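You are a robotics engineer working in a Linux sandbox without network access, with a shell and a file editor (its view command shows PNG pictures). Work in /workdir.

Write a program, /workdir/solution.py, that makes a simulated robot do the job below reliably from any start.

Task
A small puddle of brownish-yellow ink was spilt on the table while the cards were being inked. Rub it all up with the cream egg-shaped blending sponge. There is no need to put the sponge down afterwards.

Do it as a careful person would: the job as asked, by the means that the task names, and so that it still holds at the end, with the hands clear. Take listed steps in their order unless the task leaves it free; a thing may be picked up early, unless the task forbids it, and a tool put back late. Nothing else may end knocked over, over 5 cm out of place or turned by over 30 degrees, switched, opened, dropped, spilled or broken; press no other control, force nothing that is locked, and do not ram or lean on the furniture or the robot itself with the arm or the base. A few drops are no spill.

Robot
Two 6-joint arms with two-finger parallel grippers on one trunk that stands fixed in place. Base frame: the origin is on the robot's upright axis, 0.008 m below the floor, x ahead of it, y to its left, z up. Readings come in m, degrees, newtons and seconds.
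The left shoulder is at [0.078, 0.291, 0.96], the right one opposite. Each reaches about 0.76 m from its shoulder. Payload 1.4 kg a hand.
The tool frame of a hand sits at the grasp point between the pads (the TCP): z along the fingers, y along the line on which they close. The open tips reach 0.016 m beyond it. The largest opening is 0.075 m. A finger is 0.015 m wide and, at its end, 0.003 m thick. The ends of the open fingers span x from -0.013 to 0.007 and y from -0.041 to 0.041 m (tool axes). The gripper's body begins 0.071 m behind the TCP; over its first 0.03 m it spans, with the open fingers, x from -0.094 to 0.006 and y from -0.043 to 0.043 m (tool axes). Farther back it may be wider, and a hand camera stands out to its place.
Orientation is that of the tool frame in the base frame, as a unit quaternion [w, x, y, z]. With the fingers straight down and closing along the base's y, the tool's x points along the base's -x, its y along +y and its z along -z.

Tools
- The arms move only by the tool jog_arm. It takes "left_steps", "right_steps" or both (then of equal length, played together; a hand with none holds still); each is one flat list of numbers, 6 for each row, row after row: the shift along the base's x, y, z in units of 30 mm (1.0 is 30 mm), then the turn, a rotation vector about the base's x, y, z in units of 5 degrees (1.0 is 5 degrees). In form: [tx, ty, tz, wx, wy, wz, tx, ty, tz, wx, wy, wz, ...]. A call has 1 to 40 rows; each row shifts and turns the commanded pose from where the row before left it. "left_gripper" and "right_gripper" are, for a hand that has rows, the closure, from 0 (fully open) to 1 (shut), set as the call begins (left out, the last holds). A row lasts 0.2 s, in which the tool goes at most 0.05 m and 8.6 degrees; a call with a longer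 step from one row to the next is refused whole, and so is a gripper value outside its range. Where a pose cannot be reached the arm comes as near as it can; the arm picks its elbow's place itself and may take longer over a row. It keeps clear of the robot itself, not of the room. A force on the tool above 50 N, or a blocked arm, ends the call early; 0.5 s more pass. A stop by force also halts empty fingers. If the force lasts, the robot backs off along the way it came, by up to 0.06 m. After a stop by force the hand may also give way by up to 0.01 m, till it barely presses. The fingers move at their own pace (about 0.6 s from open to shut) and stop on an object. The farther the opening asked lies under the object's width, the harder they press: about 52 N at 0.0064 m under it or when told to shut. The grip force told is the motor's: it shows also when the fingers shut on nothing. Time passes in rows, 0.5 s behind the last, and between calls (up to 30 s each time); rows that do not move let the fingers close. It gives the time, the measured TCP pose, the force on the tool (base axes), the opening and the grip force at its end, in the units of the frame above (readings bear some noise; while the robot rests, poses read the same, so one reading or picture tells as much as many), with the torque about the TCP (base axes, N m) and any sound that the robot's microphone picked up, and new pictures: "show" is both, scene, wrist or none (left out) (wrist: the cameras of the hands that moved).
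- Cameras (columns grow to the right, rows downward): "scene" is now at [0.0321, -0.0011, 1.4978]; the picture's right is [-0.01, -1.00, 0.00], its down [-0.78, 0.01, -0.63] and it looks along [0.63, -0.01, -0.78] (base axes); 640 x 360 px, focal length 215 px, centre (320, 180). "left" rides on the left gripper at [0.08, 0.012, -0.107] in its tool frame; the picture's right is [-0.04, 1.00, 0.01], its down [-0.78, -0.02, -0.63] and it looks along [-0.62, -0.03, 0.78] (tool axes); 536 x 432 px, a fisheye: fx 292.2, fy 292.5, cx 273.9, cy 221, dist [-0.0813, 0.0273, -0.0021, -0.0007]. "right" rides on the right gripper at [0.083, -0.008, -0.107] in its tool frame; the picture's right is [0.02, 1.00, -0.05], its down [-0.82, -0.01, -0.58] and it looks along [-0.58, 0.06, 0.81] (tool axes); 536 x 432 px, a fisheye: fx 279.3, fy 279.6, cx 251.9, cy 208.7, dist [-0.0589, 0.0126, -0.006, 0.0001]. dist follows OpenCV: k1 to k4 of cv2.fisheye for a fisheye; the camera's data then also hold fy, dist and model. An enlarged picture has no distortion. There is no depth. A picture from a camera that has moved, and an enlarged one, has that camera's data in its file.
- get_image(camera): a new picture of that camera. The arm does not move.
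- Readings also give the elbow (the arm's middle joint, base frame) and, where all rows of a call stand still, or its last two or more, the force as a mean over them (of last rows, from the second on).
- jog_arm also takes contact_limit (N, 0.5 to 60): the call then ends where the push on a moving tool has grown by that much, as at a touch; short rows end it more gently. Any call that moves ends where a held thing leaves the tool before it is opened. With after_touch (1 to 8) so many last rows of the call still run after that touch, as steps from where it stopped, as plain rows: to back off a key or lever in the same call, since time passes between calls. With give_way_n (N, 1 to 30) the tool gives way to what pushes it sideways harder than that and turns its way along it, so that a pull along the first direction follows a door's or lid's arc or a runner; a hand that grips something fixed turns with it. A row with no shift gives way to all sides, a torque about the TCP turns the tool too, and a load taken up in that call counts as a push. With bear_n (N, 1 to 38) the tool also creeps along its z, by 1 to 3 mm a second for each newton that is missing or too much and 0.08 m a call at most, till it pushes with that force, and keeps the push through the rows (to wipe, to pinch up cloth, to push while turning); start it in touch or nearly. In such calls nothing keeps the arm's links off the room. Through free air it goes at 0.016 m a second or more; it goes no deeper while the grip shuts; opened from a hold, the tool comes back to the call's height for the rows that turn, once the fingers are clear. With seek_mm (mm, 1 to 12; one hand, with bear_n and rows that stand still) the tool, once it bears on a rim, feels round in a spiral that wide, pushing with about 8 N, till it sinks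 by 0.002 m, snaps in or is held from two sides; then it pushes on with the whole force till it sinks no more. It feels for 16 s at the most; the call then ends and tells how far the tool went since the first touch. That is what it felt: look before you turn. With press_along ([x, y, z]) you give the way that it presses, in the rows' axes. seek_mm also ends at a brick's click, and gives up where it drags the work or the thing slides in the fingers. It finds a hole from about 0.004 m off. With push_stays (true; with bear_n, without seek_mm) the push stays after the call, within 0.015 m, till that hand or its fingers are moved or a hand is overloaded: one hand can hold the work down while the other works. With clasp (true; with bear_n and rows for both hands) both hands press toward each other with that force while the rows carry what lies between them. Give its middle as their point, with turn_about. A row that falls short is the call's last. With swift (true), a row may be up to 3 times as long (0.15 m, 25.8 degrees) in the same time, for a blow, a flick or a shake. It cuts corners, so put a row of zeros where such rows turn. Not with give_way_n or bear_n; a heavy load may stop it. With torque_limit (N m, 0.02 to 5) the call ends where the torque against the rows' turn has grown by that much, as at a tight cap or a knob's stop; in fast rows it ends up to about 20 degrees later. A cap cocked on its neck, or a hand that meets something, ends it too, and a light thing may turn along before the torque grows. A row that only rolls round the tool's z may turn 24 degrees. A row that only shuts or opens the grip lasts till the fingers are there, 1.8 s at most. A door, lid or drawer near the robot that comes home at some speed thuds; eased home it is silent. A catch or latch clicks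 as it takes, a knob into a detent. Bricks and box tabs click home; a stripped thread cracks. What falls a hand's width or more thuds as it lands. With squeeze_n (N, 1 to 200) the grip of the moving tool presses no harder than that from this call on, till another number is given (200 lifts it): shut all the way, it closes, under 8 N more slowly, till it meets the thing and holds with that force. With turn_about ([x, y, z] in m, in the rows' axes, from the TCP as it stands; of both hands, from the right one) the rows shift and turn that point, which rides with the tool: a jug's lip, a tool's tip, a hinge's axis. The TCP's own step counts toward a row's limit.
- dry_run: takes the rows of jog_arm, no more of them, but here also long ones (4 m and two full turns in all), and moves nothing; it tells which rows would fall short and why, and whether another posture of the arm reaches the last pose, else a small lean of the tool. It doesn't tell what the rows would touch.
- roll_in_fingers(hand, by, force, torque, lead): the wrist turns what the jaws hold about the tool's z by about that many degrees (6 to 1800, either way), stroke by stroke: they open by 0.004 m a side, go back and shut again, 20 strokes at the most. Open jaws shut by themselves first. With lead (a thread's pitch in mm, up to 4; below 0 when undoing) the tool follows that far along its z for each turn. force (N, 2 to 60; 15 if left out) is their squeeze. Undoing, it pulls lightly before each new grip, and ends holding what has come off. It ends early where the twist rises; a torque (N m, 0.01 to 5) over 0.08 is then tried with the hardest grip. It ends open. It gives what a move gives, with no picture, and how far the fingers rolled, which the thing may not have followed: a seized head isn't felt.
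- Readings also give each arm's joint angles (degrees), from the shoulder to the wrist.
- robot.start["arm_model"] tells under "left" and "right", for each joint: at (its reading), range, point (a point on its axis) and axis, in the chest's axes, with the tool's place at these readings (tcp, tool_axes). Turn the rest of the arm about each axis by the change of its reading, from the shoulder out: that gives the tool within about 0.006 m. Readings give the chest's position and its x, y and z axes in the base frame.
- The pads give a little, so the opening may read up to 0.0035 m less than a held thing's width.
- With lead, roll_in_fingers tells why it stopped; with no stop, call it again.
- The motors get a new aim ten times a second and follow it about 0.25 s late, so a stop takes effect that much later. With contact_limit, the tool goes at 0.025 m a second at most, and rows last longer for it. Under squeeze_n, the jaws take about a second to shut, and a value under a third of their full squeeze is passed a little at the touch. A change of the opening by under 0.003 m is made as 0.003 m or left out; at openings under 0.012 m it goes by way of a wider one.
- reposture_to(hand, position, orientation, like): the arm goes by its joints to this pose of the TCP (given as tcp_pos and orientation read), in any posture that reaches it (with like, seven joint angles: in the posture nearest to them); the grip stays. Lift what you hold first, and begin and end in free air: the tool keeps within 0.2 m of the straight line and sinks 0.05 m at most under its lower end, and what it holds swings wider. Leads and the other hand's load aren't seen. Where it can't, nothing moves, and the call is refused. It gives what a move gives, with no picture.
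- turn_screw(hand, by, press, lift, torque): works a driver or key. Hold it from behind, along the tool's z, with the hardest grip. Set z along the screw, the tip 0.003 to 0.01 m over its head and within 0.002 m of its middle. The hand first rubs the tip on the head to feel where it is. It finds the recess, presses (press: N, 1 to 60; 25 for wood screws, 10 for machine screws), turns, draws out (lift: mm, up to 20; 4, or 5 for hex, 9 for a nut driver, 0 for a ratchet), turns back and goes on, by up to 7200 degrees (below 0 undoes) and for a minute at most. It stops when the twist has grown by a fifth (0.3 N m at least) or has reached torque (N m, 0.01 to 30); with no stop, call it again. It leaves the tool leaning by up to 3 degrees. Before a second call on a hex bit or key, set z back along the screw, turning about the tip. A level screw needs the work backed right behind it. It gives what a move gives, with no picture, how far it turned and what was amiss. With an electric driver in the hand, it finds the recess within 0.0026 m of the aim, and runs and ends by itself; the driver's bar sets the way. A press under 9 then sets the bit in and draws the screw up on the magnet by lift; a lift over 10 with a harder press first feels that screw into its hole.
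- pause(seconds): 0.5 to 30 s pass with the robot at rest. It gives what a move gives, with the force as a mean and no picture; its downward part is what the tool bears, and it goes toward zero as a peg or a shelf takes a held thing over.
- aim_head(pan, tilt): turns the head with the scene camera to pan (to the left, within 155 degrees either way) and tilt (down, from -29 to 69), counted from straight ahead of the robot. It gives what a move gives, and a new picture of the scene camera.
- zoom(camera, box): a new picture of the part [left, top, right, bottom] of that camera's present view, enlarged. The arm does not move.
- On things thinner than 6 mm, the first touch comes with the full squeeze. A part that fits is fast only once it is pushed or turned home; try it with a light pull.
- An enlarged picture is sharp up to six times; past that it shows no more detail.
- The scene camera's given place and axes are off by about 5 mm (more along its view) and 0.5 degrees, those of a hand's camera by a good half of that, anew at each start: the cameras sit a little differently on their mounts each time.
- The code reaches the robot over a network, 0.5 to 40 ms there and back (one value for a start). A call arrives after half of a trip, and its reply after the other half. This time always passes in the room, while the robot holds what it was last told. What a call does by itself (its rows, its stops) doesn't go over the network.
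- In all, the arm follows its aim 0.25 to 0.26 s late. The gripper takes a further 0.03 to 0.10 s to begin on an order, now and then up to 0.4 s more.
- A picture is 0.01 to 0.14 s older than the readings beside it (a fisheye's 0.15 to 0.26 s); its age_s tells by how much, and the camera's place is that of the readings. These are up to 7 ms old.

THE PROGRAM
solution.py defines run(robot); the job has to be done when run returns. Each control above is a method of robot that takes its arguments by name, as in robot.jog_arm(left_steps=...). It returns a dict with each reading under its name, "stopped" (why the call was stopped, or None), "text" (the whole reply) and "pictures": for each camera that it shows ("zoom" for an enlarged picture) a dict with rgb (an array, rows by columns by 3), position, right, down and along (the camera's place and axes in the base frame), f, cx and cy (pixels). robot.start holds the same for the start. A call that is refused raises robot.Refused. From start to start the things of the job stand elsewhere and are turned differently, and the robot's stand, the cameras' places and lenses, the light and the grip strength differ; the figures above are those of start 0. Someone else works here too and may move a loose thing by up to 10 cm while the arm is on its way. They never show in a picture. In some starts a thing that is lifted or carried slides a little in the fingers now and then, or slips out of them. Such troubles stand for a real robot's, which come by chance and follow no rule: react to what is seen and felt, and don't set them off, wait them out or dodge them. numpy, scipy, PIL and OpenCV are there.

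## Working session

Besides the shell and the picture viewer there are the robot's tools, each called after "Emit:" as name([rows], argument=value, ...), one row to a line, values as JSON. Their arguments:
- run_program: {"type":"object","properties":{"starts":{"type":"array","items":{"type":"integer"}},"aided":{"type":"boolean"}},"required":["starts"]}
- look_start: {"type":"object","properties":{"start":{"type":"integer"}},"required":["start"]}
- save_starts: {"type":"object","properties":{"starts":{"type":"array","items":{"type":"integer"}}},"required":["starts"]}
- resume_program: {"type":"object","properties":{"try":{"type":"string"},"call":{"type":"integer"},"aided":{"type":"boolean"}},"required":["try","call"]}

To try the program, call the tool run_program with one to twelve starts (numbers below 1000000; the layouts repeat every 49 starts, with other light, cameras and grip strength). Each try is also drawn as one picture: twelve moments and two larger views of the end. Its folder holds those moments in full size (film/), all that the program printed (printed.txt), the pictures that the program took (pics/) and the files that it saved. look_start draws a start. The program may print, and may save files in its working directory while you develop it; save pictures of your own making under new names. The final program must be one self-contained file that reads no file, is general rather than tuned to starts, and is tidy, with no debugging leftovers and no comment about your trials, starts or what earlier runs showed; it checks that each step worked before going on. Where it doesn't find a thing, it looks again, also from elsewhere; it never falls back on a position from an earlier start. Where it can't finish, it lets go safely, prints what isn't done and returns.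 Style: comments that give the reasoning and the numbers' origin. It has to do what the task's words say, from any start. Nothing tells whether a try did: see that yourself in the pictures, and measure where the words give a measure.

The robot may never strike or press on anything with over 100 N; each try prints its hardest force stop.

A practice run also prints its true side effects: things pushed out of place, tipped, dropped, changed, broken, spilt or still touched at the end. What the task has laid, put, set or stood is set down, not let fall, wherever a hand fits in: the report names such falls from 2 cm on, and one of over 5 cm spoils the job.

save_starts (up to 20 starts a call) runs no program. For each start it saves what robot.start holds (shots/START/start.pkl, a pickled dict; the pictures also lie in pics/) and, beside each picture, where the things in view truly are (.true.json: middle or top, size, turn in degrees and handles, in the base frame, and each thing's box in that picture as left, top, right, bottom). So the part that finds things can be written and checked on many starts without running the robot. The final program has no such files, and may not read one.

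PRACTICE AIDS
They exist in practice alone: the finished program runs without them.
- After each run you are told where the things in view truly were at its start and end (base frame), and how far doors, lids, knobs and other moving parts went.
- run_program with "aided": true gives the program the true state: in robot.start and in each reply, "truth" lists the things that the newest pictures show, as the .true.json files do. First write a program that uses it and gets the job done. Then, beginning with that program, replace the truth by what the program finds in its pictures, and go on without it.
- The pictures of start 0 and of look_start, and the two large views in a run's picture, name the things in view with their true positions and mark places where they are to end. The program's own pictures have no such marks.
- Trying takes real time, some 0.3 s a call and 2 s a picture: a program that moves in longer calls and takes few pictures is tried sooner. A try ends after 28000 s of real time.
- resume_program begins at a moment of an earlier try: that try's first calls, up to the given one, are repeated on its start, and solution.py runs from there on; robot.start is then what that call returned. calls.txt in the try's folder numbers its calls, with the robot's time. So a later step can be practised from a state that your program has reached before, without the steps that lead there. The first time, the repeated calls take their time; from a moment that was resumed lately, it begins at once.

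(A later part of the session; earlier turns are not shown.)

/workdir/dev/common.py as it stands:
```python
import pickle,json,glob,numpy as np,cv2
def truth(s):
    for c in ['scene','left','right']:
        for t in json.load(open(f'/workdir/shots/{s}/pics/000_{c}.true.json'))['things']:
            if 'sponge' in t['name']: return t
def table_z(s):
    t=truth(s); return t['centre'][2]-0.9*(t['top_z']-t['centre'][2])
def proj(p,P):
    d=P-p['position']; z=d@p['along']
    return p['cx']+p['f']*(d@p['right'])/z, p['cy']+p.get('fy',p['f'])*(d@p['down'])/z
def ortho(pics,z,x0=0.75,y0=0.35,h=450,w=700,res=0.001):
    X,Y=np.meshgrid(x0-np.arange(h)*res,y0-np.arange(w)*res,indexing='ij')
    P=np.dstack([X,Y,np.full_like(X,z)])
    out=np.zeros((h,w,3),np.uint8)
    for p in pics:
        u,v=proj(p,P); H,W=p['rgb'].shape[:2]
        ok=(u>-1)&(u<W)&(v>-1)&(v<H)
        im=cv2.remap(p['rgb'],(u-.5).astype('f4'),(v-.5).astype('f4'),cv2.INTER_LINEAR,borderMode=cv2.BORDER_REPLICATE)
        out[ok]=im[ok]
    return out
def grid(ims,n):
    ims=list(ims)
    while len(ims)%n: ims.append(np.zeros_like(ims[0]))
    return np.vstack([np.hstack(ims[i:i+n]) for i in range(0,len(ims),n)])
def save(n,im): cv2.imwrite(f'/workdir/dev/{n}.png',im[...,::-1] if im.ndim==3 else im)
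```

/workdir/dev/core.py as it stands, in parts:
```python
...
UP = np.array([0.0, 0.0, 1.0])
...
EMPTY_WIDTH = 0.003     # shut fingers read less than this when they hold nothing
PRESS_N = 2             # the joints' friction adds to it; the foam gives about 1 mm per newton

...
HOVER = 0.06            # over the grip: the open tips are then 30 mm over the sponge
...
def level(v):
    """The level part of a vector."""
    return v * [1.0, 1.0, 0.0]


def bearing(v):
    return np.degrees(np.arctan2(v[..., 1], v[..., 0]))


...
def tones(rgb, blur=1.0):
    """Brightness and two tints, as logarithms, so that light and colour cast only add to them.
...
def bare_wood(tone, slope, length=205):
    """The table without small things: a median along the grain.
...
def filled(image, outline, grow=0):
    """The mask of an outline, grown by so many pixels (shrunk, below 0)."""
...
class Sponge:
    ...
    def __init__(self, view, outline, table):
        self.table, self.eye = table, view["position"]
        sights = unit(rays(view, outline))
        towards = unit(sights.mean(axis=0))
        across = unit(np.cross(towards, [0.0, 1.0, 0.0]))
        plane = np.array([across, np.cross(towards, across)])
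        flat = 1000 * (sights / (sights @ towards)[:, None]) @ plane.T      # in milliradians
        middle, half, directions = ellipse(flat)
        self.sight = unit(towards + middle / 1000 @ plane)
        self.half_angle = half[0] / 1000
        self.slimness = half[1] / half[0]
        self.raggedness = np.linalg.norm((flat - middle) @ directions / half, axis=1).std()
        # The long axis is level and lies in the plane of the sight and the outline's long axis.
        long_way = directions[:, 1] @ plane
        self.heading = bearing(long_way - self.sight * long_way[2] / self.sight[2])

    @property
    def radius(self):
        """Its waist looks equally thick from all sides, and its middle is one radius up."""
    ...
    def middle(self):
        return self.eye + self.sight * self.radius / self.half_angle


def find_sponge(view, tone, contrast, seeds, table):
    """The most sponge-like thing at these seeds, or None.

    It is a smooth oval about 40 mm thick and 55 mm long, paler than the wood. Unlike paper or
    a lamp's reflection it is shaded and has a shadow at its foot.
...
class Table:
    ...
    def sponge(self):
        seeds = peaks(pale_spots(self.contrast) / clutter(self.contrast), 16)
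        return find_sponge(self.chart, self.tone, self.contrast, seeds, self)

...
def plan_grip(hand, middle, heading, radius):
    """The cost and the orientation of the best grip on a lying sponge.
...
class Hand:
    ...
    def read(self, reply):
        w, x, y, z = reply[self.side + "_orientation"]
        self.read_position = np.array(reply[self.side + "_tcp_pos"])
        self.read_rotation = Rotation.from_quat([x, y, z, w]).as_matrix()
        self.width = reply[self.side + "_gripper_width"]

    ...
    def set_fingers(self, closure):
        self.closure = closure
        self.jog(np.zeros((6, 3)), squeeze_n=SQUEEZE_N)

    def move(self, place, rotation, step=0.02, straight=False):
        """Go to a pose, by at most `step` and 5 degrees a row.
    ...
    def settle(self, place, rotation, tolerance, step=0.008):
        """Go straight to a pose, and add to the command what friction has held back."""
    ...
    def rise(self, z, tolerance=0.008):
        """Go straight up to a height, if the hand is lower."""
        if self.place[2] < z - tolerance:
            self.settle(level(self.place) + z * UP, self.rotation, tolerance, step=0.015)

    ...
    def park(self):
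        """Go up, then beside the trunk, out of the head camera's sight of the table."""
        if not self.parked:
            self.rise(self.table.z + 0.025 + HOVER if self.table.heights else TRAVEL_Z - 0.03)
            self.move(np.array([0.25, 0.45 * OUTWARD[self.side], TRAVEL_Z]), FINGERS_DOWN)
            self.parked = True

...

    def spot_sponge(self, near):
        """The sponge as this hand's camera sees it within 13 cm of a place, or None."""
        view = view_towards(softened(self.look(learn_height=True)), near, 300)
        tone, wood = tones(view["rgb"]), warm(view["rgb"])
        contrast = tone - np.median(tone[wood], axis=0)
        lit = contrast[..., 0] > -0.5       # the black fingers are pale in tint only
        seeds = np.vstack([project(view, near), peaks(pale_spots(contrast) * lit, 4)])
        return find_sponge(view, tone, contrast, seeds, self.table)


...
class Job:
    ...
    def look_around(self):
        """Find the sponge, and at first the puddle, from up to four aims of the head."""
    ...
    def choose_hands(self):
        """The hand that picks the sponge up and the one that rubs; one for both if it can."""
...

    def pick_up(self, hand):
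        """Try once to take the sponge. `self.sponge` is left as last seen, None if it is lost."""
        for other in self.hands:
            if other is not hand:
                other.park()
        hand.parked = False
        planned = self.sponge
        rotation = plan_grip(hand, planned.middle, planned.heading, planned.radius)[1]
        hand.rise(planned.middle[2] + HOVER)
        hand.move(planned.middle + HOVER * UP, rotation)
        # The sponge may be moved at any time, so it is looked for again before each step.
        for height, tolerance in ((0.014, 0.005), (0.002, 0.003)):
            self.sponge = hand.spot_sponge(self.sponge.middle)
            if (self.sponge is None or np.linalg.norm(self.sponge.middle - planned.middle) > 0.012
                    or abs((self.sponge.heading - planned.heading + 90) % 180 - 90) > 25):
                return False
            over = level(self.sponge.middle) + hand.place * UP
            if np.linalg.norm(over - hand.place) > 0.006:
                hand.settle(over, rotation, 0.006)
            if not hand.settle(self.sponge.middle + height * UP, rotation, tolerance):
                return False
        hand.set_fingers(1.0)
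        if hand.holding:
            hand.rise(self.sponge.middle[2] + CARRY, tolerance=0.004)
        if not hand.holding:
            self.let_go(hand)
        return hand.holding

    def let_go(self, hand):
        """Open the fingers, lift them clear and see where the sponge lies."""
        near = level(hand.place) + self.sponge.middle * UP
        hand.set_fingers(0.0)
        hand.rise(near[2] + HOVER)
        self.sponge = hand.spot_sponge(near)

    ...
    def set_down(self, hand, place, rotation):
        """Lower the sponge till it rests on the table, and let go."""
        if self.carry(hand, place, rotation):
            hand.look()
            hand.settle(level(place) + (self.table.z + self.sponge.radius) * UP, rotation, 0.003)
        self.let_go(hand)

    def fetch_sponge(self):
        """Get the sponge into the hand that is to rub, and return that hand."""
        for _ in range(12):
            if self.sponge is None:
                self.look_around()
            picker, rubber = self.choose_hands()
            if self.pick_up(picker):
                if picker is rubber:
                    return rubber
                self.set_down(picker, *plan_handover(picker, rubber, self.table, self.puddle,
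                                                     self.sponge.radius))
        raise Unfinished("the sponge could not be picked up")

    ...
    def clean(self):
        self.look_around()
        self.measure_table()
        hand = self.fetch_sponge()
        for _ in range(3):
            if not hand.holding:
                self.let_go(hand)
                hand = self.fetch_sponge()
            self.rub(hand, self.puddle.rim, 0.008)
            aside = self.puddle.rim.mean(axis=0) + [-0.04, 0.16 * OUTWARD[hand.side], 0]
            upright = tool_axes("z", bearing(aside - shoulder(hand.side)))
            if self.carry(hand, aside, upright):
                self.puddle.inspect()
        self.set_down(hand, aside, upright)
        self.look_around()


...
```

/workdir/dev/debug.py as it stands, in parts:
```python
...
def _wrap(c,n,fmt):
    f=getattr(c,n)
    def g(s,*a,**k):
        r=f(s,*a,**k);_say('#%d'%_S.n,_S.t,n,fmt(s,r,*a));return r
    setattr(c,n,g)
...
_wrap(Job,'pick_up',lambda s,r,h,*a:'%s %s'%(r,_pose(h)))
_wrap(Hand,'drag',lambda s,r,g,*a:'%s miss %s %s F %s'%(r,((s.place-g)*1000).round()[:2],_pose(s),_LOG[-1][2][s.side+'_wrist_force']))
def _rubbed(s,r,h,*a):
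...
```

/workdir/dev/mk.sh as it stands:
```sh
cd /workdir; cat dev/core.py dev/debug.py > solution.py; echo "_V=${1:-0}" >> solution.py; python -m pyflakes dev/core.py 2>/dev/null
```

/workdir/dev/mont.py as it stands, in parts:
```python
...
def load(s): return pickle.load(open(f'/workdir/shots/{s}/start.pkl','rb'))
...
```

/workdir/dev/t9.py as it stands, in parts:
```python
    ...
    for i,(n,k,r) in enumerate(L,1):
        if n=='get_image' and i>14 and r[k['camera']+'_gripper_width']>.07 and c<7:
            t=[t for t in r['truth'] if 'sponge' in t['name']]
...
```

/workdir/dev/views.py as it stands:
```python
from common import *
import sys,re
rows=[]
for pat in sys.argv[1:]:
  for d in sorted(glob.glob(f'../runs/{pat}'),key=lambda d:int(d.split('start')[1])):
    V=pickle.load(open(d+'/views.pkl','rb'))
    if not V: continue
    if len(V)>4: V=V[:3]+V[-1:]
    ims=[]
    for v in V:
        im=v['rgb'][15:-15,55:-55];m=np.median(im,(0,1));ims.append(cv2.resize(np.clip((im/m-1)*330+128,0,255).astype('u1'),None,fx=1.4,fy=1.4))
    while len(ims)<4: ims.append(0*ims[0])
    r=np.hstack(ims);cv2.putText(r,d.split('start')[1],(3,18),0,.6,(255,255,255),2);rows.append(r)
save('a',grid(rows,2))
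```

View /workdir/dev/a.png

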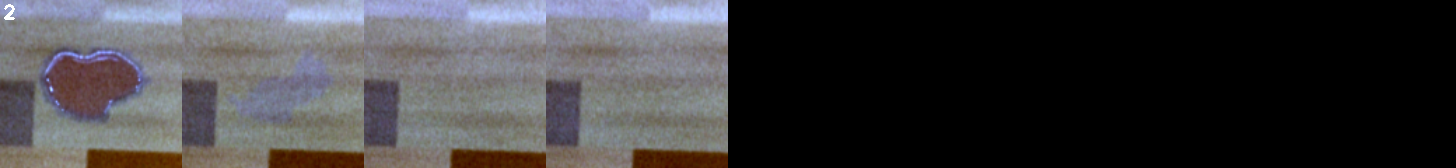

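```bash
cd /workdir/dev; sed -i "s/and r\[k\['camera'\]+'_gripper_width'\]>.07/and L[i-2][2].get(k['camera']+'_gripper_width',0)>.07/" t9.py; python t9.py '008_start[01]' '010*'
```

```text
('008_start0', 17) [-0.  2.  2.] dyaw 2 r 19.7 sl 1.36 rg 0.034 steep 0.91
('008_start0', 21) [-0.  3.  1.] dyaw 4 r 19.5 sl 1.33 rg 0.033 steep 0.84
('008_start0', 100) [-2.  4.  2.] dyaw 2 r 19.5 sl 1.35 rg 0.034 steep 0.91
('008_start1', 15) [-2.  7.  1.] dyaw 0 r 21.9 sl 1.20 rg 0.033 steep 0.84
('008_start1', 20) [-3.  6.  1.] dyaw -4 r 21.8 sl 1.16 rg 0.030 steep 0.77
('008_start1', 34) [-1.  4.  1.] dyaw 3 r 21.9 sl 1.15 rg 0.029 steep 0.78
('008_start1', 38) [0. 9. 1.] dyaw 3 r 21.8 sl 1.35 rg 0.036 steep 0.84
('008_start1', 44) [1. 9. 1.] dyaw 3 r 21.4 sl 1.35 rg 0.029 steep 0.75
('008_start1', 108) [-3.  8.  1.] dyaw 1 r 21.7 sl 1.33 rg 0.036 steep 0.79
('010_start16', 17) [ 9. -1.  1.] dyaw -0 r 18.9 sl 1.24 rg 0.028 steep 0.60
('010_start16', 21) [37. 25.  5.] dyaw -4 r 22.7 sl 1.20 rg 0.018 steep 0.33
('010_start16', 25) [ 9. -2.  1.] dyaw 7 r 18.6 sl 1.32 rg 0.036 steep 0.51
('010_start16', 27) None
('010_start16', 33) [36. 28.  5.] dyaw -5 r 23.4 sl 1.17 rg 0.014 steep 0.31
('010_start16', 37) None
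('010_start16', 47) None
('010_start2', 15) [-12.   5.   1.] dyaw 7 r 21.7 sl 1.35 rg 0.038 steep 0.79
('010_start2', 17) [-12.   6.   1.] dyaw 8 r 21.4 sl 1.36 rg 0.035 steep 0.72
('010_start2', 109) [-14.   2.   1.] dyaw 5 r 21.7 sl 1.32 rg 0.030 steep 0.73
('010_start21', 17) [3. 5. 0.] dyaw 7 r 20.9 sl 1.25 rg 0.030 steep 0.53
('010_start21', 20) [ 3.  5. -0.] dyaw 7 r 20.5 sl 1.21 rg 0.021 steep 0.39
('010_start21', 25) [3. 0. 1.] dyaw 19 r 21.7 sl 1.18 rg 0.024 steep 0.61
('010_start21', 28) [ 3.  5. -0.] dyaw 8 r 20.7 sl 1.30 rg 0.030 steep 0.56
('010_start21', 30) [ 3.  5. -0.] dyaw 11 r 20.5 sl 1.25 rg 0.023 steep 0.38
('010_start21', 34) [ 3. -1.  1.] dyaw 20 r 21.8 sl 1.15 rg 0.027 steep 0.61
('010_start21', 37) [ 3.  5. -0.] dyaw 9 r 20.7 sl 1.31 rg 0.030 steep 0.56
('010_start25', 17) [  3. -10.   1.] dyaw -19 r 21.2 sl 1.03 rg 0.020 steep 0.53
('010_start25', 19) [ 4. -8.  2.] dyaw 20 r 21.5 sl 1.01 rg 0.030 steep 0.44
('010_start25', 29) [  3. -10.   1.] dyaw -3 r 21.1 sl 1.04 rg 0.021 steep 0.54
('010_start25', 31) [  3. -10.   2.] dyaw -12 r 21.5 sl 1.00 rg 0.000 steep 0.47
('010_start25', 40) [  3. -10.   2.] dyaw 2 r 21.3 sl 1.02 rg 0.010 steep 0.55
('010_start25', 42) [  3. -11.   2.] dyaw -13 r 21.3 sl 1.02 rg 0.015 steep 0.47
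('010_start25', 52) [  3. -10.   1.] dyaw -4 r 21.1 sl 1.05 rg 0.016 steep 0.52
```

View /workdir/dev/a.png

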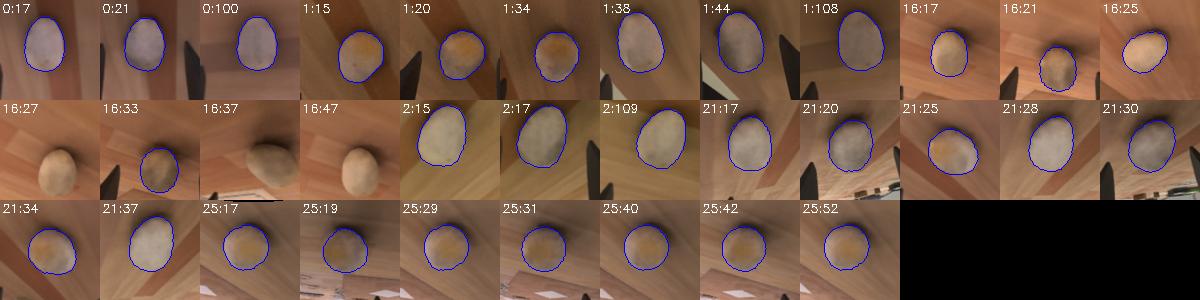

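```bash
cd /workdir/dev; python - <<'E'
s=open('core.py').read()
s=s.replace('''        long_way = directions[:, 1] @ plane
        self.heading = bearing(long_way - self.sight * long_way[2] / self.sight[2])
''','''        long_way = directions[:, 1] @ plane
        self.heading = bearing(long_way - self.sight * long_way[2] / self.sight[2])
        if self.slimness < 1.1:     # an egg looks round only from its end
            self.heading = bearing(self.sight)
''')
a=s.index("    def pick_up(self, hand):");b=s.index("        hand.set_fingers(1.0)")
s=s[:a]+'''    def pick_up(self, hand, go_on_unseen):
        """Try once to take the sponge. `self.sponge` is left as last seen, None if it is lost."""
        for other in self.hands:
            if other is not hand:
                other.park()
        hand.parked = False
        planned = self.sponge
        rotation = plan_grip(hand, planned.middle, planned.heading, planned.radius)[1]
        hand.rise(planned.middle[2] + HOVER)
        hand.move(planned.middle + HOVER * UP, rotation)
        # The sponge may be moved at any time, so it is looked for again before each step.
        for height, tolerance in ((0.014, 0.005), (0.002, 0.003)):
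            seen = hand.spot_sponge(self.sponge.middle, planned.radius)
            if seen or not go_on_unseen:
                self.sponge = seen
                if not (seen and seen.lies_like(planned)):
                    return False
            go_on_unseen = True     # from close by, the hand's own shade may hide it
            over = level(self.sponge.middle) + hand.place * UP
            if np.linalg.norm(over - hand.place) > 0.006:
                hand.settle(over, rotation, 0.008)
            if not hand.settle(self.sponge.middle + height * UP, rotation, tolerance):
                return False
'''+s[b:]
s=s.replace('''        return self.eye + self.sight * self.radius / self.half_angle
''','''        return self.eye + self.sight * self.radius / self.half_angle

    def lies_like(self, other):
        """Whether a grip planned for the other still fits: the open fingers leave 15 mm a side."""
        return (np.linalg.norm(self.middle - other.middle) < 0.012
                and abs((self.heading - other.heading + 90) % 180 - 90) < 30)
''')
s=s.replace("def spot_sponge(self, near):","def spot_sponge(self, near, radius):")
s=s.replace('''        return find_sponge(view, tone, contrast, seeds, self.table)
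''','''        sponge = find_sponge(view, tone, contrast, seeds, self.table)
        return sponge if sponge and abs(sponge.radius / radius - 1) < 0.14 else None
''')
s=s.replace("self.sponge = hand.spot_sponge(near)","self.sponge = hand.spot_sponge(near, self.sponge.radius)")
s=s.replace('''        for _ in range(12):
            if self.sponge is None:
                self.look_around()
            picker, rubber = self.choose_hands()
            if self.pick_up(picker):''','''        times_lost = 0
        for _ in range(12):
            lost = self.sponge is None
            if lost:
                times_lost += 1
                self.look_around()
            picker, rubber = self.choose_hands()
            # If the hand's camera keeps missing what the head has just seen, the head guides it.
            if self.pick_up(picker, go_on_unseen=lost and times_lost > 1):''')
s=s.replace("PRESS_N = 2 ","PRESS_N = 1 ")
s=s.replace("        self.set_down(hand, aside, upright)\n        self.look_around()\n","        self.set_down(hand, aside, upright)\n")
open('core.py','w').write(s)
d=open('debug.py').read()
d=d.replace("_wrap(Hand,'drag',","(_wrap if 0 else lambda *a:0)(Hand,'drag',")
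open('debug.py','w').write(d)
E
sh mk.sh 1
```

```text
(no output)
```

Emit:
run_program(starts=[21,25,16,3], aided=true)

```text
start 21: the program ran to its end; ended at 270 s after 126 calls; force stops 0; side effects: none; picture: runs/011_start21/film.png
truly, at the start (base frame, m): egg-shaped blending sponge middle [0.545, -0.053, 0.934]
truly, at the end (base frame, m): egg-shaped blending sponge middle [0.652, 0.252, 0.934]; black fine-liner pen middle [0.836, 0.51, 0.92], turned -60.0 degrees; fine-liner cap middle [0.887, 0.538, 0.92], turned -60.0 degrees

start 25: the program ran to its end; ended at 283 s after 136 calls; force stops 0; side effects: none; picture: runs/011_start25/film.png
truly, at the start (base frame, m): egg-shaped blending sponge middle [0.662, -0.163, 0.923]; hello stamp middle [0.621, -0.623, 0.916], turned -65.0 degrees
truly, at the end (base frame, m): egg-shaped blending sponge middle [0.566, 0.236, 0.922]; black fine-liner pen middle [0.77, 0.488, 0.908], turned -52.0 degrees; fine-liner cap middle [0.816, 0.522, 0.909], turned -52.0 degrees; oblong card blank middle [0.783, 0.593, 0.903], turned -89.0 degrees; hello stamp middle [0.621, -0.623, 0.916], turned -65.0 degrees
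truly, parts that move: tweezers arm turns from 3 (shut) to 0 (open) degrees: 2.6 at the start, 2.6 to 2.6 on the way, 2.6 at the end

start 16: the program ran to its end; ended at 344 s after 155 calls; force stops 0; side effects: none; picture: runs/011_start16/film.png
truly, at the start (base frame, m): egg-shaped blending sponge middle [0.641, -0.092, 0.835]; hello stamp middle [0.671, -0.493, 0.829], turned -119.0 degrees
truly, at the end (base frame, m): egg-shaped blending sponge middle [0.529, 0.299, 0.835]; black fine-liner pen middle [0.663, 0.557, 0.822], turned -83.0 degrees; fine-liner cap middle [0.715, 0.562, 0.822], turned -83.0 degrees; oblong card blank middle [0.65, 0.626, 0.817], turned -79.0 degrees; brown craft sheet middle [0.89, 0.148, 0.818], turned -83.0 degrees; yellow ink pad middle [0.926, 0.38, 0.827], turned -83.0 degrees; oblong card blank middle [0.632, 0.708, 0.817], turned -86.0 degrees; small square card middle [0.874, 0.065, 0.819], turned -109.0 degrees; pink card strip middle [0.811, 0.611, 0.817], turned -80.0 degrees; yellow ink pad lid middle [0.912, 0.506, 0.823], turned -62.0 degrees; large square card middle [0.961, 0.251, 0.819], turned -85.0 degrees
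truly, parts that move: tweezers arm turns from 3 (shut) to 0 (open) degrees: 2.6 at the start, 2.6 to 2.6 on the way, 2.6 at the end

start 3: the program ran to its end; ended at 302 s after 145 calls; force stops 0; side effects: none; picture: runs/011_start3/film.png
truly, at the start (base frame, m): egg-shaped blending sponge middle [0.574, -0.117, 0.932]
truly, at the end (base frame, m): egg-shaped blending sponge middle [0.642, 0.262, 0.932]; black fine-liner pen middle [0.904, 0.557, 0.918], turned -65.0 degrees
```

```bash
cd /workdir/runs; for s in 21 25 16 3; do grep -E "FAIL|!!|pick_up|set_fin|rub |choose" 011_start$s/dbg.txt | cut -c1-170|head -20; echo; done; cd ../dev; python views.py '011*'
```

```text
#14 22.9 choose_hands ['left', 'left', 2.1, 2.2, 5.9, inf]
#24 42.1 set_fingers left place [ 0.544 -0.047  0.946] h 28.0 tip 15.6 lean 41 roll -31 span 0.498 w 0.0083
#26 43.9 pick_up True left place [ 0.544 -0.047  0.959] h 40.1 tip 27.7 lean 41 roll -31 span 0.501 w 0.0083
#50 105.8 rub True left place [0.661 0.138 0.923] h 4.9 tip -5.3 lean 61 roll -93 span 0.389 w 0.0083 truth [0.669, 0.129, 0.925]
#80 178.1 rub True left place [0.661 0.139 0.923] h 4.6 tip -5.5 lean 61 roll -93 span 0.387 w 0.0083 truth [0.668, 0.126, 0.925]
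#110 249.6 rub True left place [0.661 0.138 0.924] h 5.5 tip -4.6 lean 61 roll -93 span 0.389 w 0.0083 truth [0.667, 0.125, 0.925]
#123 267.0 set_fingers left place [0.645 0.253 0.938] h 19.7 tip 7.9 lean 34 roll -1 span 0.505 w 0.0751

#14 22.5 choose_hands ['right', 'left', inf, 2.1, 3.2, 5.9]
#28 45.6 set_fingers right place [ 0.66  -0.173  0.93 ] h 22.2 tip 9.8 lean 40 roll 21 span 0.498 w 0.0090
#31 48.6 pick_up True right place [ 0.659 -0.172  0.943] h 34.4 tip 22.1 lean 40 roll 21 span 0.504 w 0.0090
#35 58.7 set_fingers right place [0.461 0.039 0.929] h 21.2 tip 6.5 lean 40 roll -24 span 0.442 w 0.0750
#37 60.2 choose_hands ['left', 'left', 0.2, 0.6, 3.2, 5.9]
#47 84.3 set_fingers left place [0.461 0.04  0.932] h 23.5 tip 14.5 lean 12 roll 45 span 0.494 w 0.0077
#49 86.3 pick_up True left place [0.462 0.039 0.949] h 40.2 tip 31.2 lean 12 roll 45 span 0.502 w 0.0077
#68 139.4 rub True left place [0.585 0.109 0.92 ] h 10.8 tip 0.4 lean 38 roll -95 span 0.407 w 0.0080 truth [0.589, 0.105, 0.915]
#94 201.1 rub True left place [0.585 0.11  0.92 ] h 11.1 tip 0.7 lean 38 roll -95 span 0.405 w 0.0080 truth [0.587, 0.103, 0.915]
#120 263.3 rub True left place [0.584 0.12  0.919] h 9.9 tip -0.4 lean 39 roll -96 span 0.400 w 0.0080 truth [0.587, 0.112, 0.915]
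#133 280.8 set_fingers left place [0.564 0.232 0.928] h 19.3 tip 9.0 lean 15 roll -4 span 0.505 w 0.0749

#14 20.1 choose_hands ['right', 'left', inf, 1.1, 1.2, 5.0]
#24 40.8 set_fingers right place [ 0.641 -0.093  0.851] h 23.9 tip 12.6 lean 32 roll 6 span 0.498 w 0.0064
#25 41.7 pick_up True right place [ 0.641 -0.093  0.86 ] h 32.5 tip 21.2 lean 32 roll 6 span 0.500 w 0.0064
#31 52.5 set_fingers right place [0.456 0.042 0.845] h 18.2 tip 6.1 lean 32 roll -35 span 0.416 w 0.0750
#34 55.2 choose_hands ['left', 'left', 0.0, 0.2, 1.2, 5.0]
#42 78.3 set_fingers left place [0.464 0.039 0.844] h 16.6 tip 9.5 lean 1 roll 52 span 0.499 w 0.0078
#43 79.5 pick_up True left place [0.464 0.039 0.862] h 33.8 tip 26.7 lean 1 roll 52 span 0.503 w 0.0078
#71 156.2 rub True left place [0.537 0.2   0.842] h 14.0 tip 2.5 lean 31 roll -7 span 0.387 w 0.0078 truth [0.538, 0.196, 0.834]
#106 241.2 rub True left place [0.536 0.197 0.842] h 14.3 tip 2.7 lean 31 roll -6 span 0.386 w 0.0078 truth [0.537, 0.192, 0.834]
#141 326.2 rub True left place [0.537 0.199 0.842] h 14.3 tip 2.8 lean 31 roll -6 span 0.388 w 0.0078 truth [0.537, 0.194, 0.834]
#152 341.3 set_fingers left place [0.528 0.295 0.846] h 18.5 tip 11.2 lean 0 roll 0 span 0.501 w 0.0750

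#14 23.1 choose_hands ['right', 'left', inf, 1.8, 5.0, inf]
#23 43.9 set_fingers right place [ 0.568 -0.109  0.931] h 21.9 tip 9.9 lean 36 roll -56 span 0.494 w 0.0081
#24 45.0 pick_up True right place [ 0.568 -0.109  0.95 ] h 40.8 tip 28.7 lean 36 roll -56 span 0.500 w 0.0081
#26 48.1 look FAIL q0.41 z 0.9094 shift [-4.  8. -2.] turn [-1.2 -0.4  3.3] | right place [ 0.501 -0.     0.942] h 33.0 tip 21.0 lean 36 roll -49 span 0.478 w 0.0081
#28 52.7 set_fingers right place [ 0.499 -0.     0.931] h 21.4 tip 6.7 lean 36 roll -49 span 0.469 w 0.0747
#31 55.3 choose_hands ['left', 'left', 0.6, 0.8, 5.0, inf]
#42 80.3 set_fingers left place [ 0.498 -0.003  0.938] h 25.3 tip 14.7 lean 24 roll 31 span 0.500 w 0.0077
#44 82.3 pick_up True left place [ 0.498 -0.002  0.952] h 39.5 tip 28.9 lean 25 roll 31 span 0.504 w 0.0077
#68 144.2 rub True left place [0.644 0.145 0.921] h 8.3 tip -2.0 lean 51 roll -91 span 0.399 w 0.0077 truth [0.656, 0.133, 0.924]
#98 212.9 rub True left place [0.644 0.146 0.921] h 8.1 tip -2.1 lean 53 roll -91 span 0.392 w 0.0077 truth [0.655, 0.131, 0.924]
#128 281.7 rub True left place [0.644 0.144 0.922] h 8.9 tip -1.4 lean 52 roll -91 span 0.396 w 0.0077 truth [0.654, 0.129, 0.924]
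#142 299.6 set_fingers left place [0.626 0.257 0.93 ] h 16.7 tip 5.5 lean 29 roll 1 span 0.498 w 0.0750
```

View /workdir/dev/a.png

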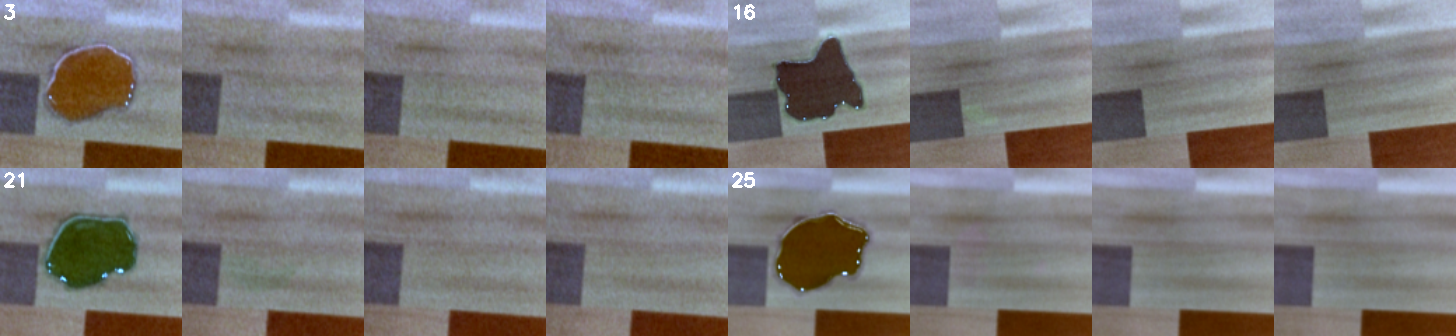

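```bash
cd /workdir/dev; ls ../runs | tail -5; grep -n "go_on_unseen\|PRESS_N =" core.py; cat > t10.py <<'E'
from common import *
import core as C,sys
rows=[]
for pat in sys.argv[1:]:
  for d in sorted(glob.glob(f'../runs/{pat}')):
    V=pickle.load(open(d+'/views.pkl','rb'))
    if len(V)<4: continue
    o=V[0]['outline'];sl=V[0]['slope'];T=[C.tones(v['rgb'],1.5) for v in V];zone=C.filled(T[0],o,10);ins=C.filled(T[0],o,2)
    ims=[];txt=[]
    for a,b in zip(T[1:4],T[2:4]):
        df=a-b;df=df-cv2.GaussianBlur(df,(0,0),15);n=np.linalg.norm(cv2.GaussianBlur(df,(0,0),1.5),axis=2);txt.append('chg %.3f'%n[zone].max());ims.append(n)
    for t in T[1:3]:
        n=np.linalg.norm(cv2.GaussianBlur(t-C.bare_wood(t,sl,105),(0,0),1.5),axis=2);txt.append('abs %.3f'%n[ins].max());ims.append(n)
    n=np.linalg.norm(T[0]-T[-1],axis=2);txt.append('ink %.3f min %.3f'%(np.median(n[C.filled(n,o,-4)]),n[C.filled(n,o,-4)].min()))
    print(d[8:],*txt)
    rows.append(np.hstack([np.clip(n[20:-20,60:-60]*4000,0,255).astype('u1') for n in ims]))
save('a',grid(rows,2))
E
python t10.py '008*' '01[01]*'
```

```text
010_start25
011_start16
011_start21
011_start25
011_start3
39:PRESS_N = 1             # the joints' friction adds to it; the foam gives about 1 mm per newton
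899:    def pick_up(self, hand, go_on_unseen):
912:            if seen or not go_on_unseen:
916:            go_on_unseen = True     # from close by, the hand's own shade may hide it
961:            if self.pick_up(picker, go_on_unseen=lost and times_lost > 1):
008_start0 chg 0.056 chg 0.038 abs 0.067 abs 0.056 ink 0.272 min 0.137
008_start1 chg 0.105 chg 0.016 abs 0.109 abs 0.049 ink 0.577 min 0.502
010_start2 chg 0.092 chg 0.039 abs 0.135 abs 0.051 ink 0.312 min 0.236
011_start16 chg 0.098 chg 0.021 abs 0.142 abs 0.085 ink 0.297 min 0.257
011_start21 chg 0.056 chg 0.029 abs 0.095 abs 0.053 ink 0.375 min 0.309
011_start25 chg 0.056 chg 0.013 abs 0.083 abs 0.065 ink 0.739 min 0.676
011_start3 chg 0.055 chg 0.034 abs 0.043 abs 0.054 ink 0.503 min 0.422
```

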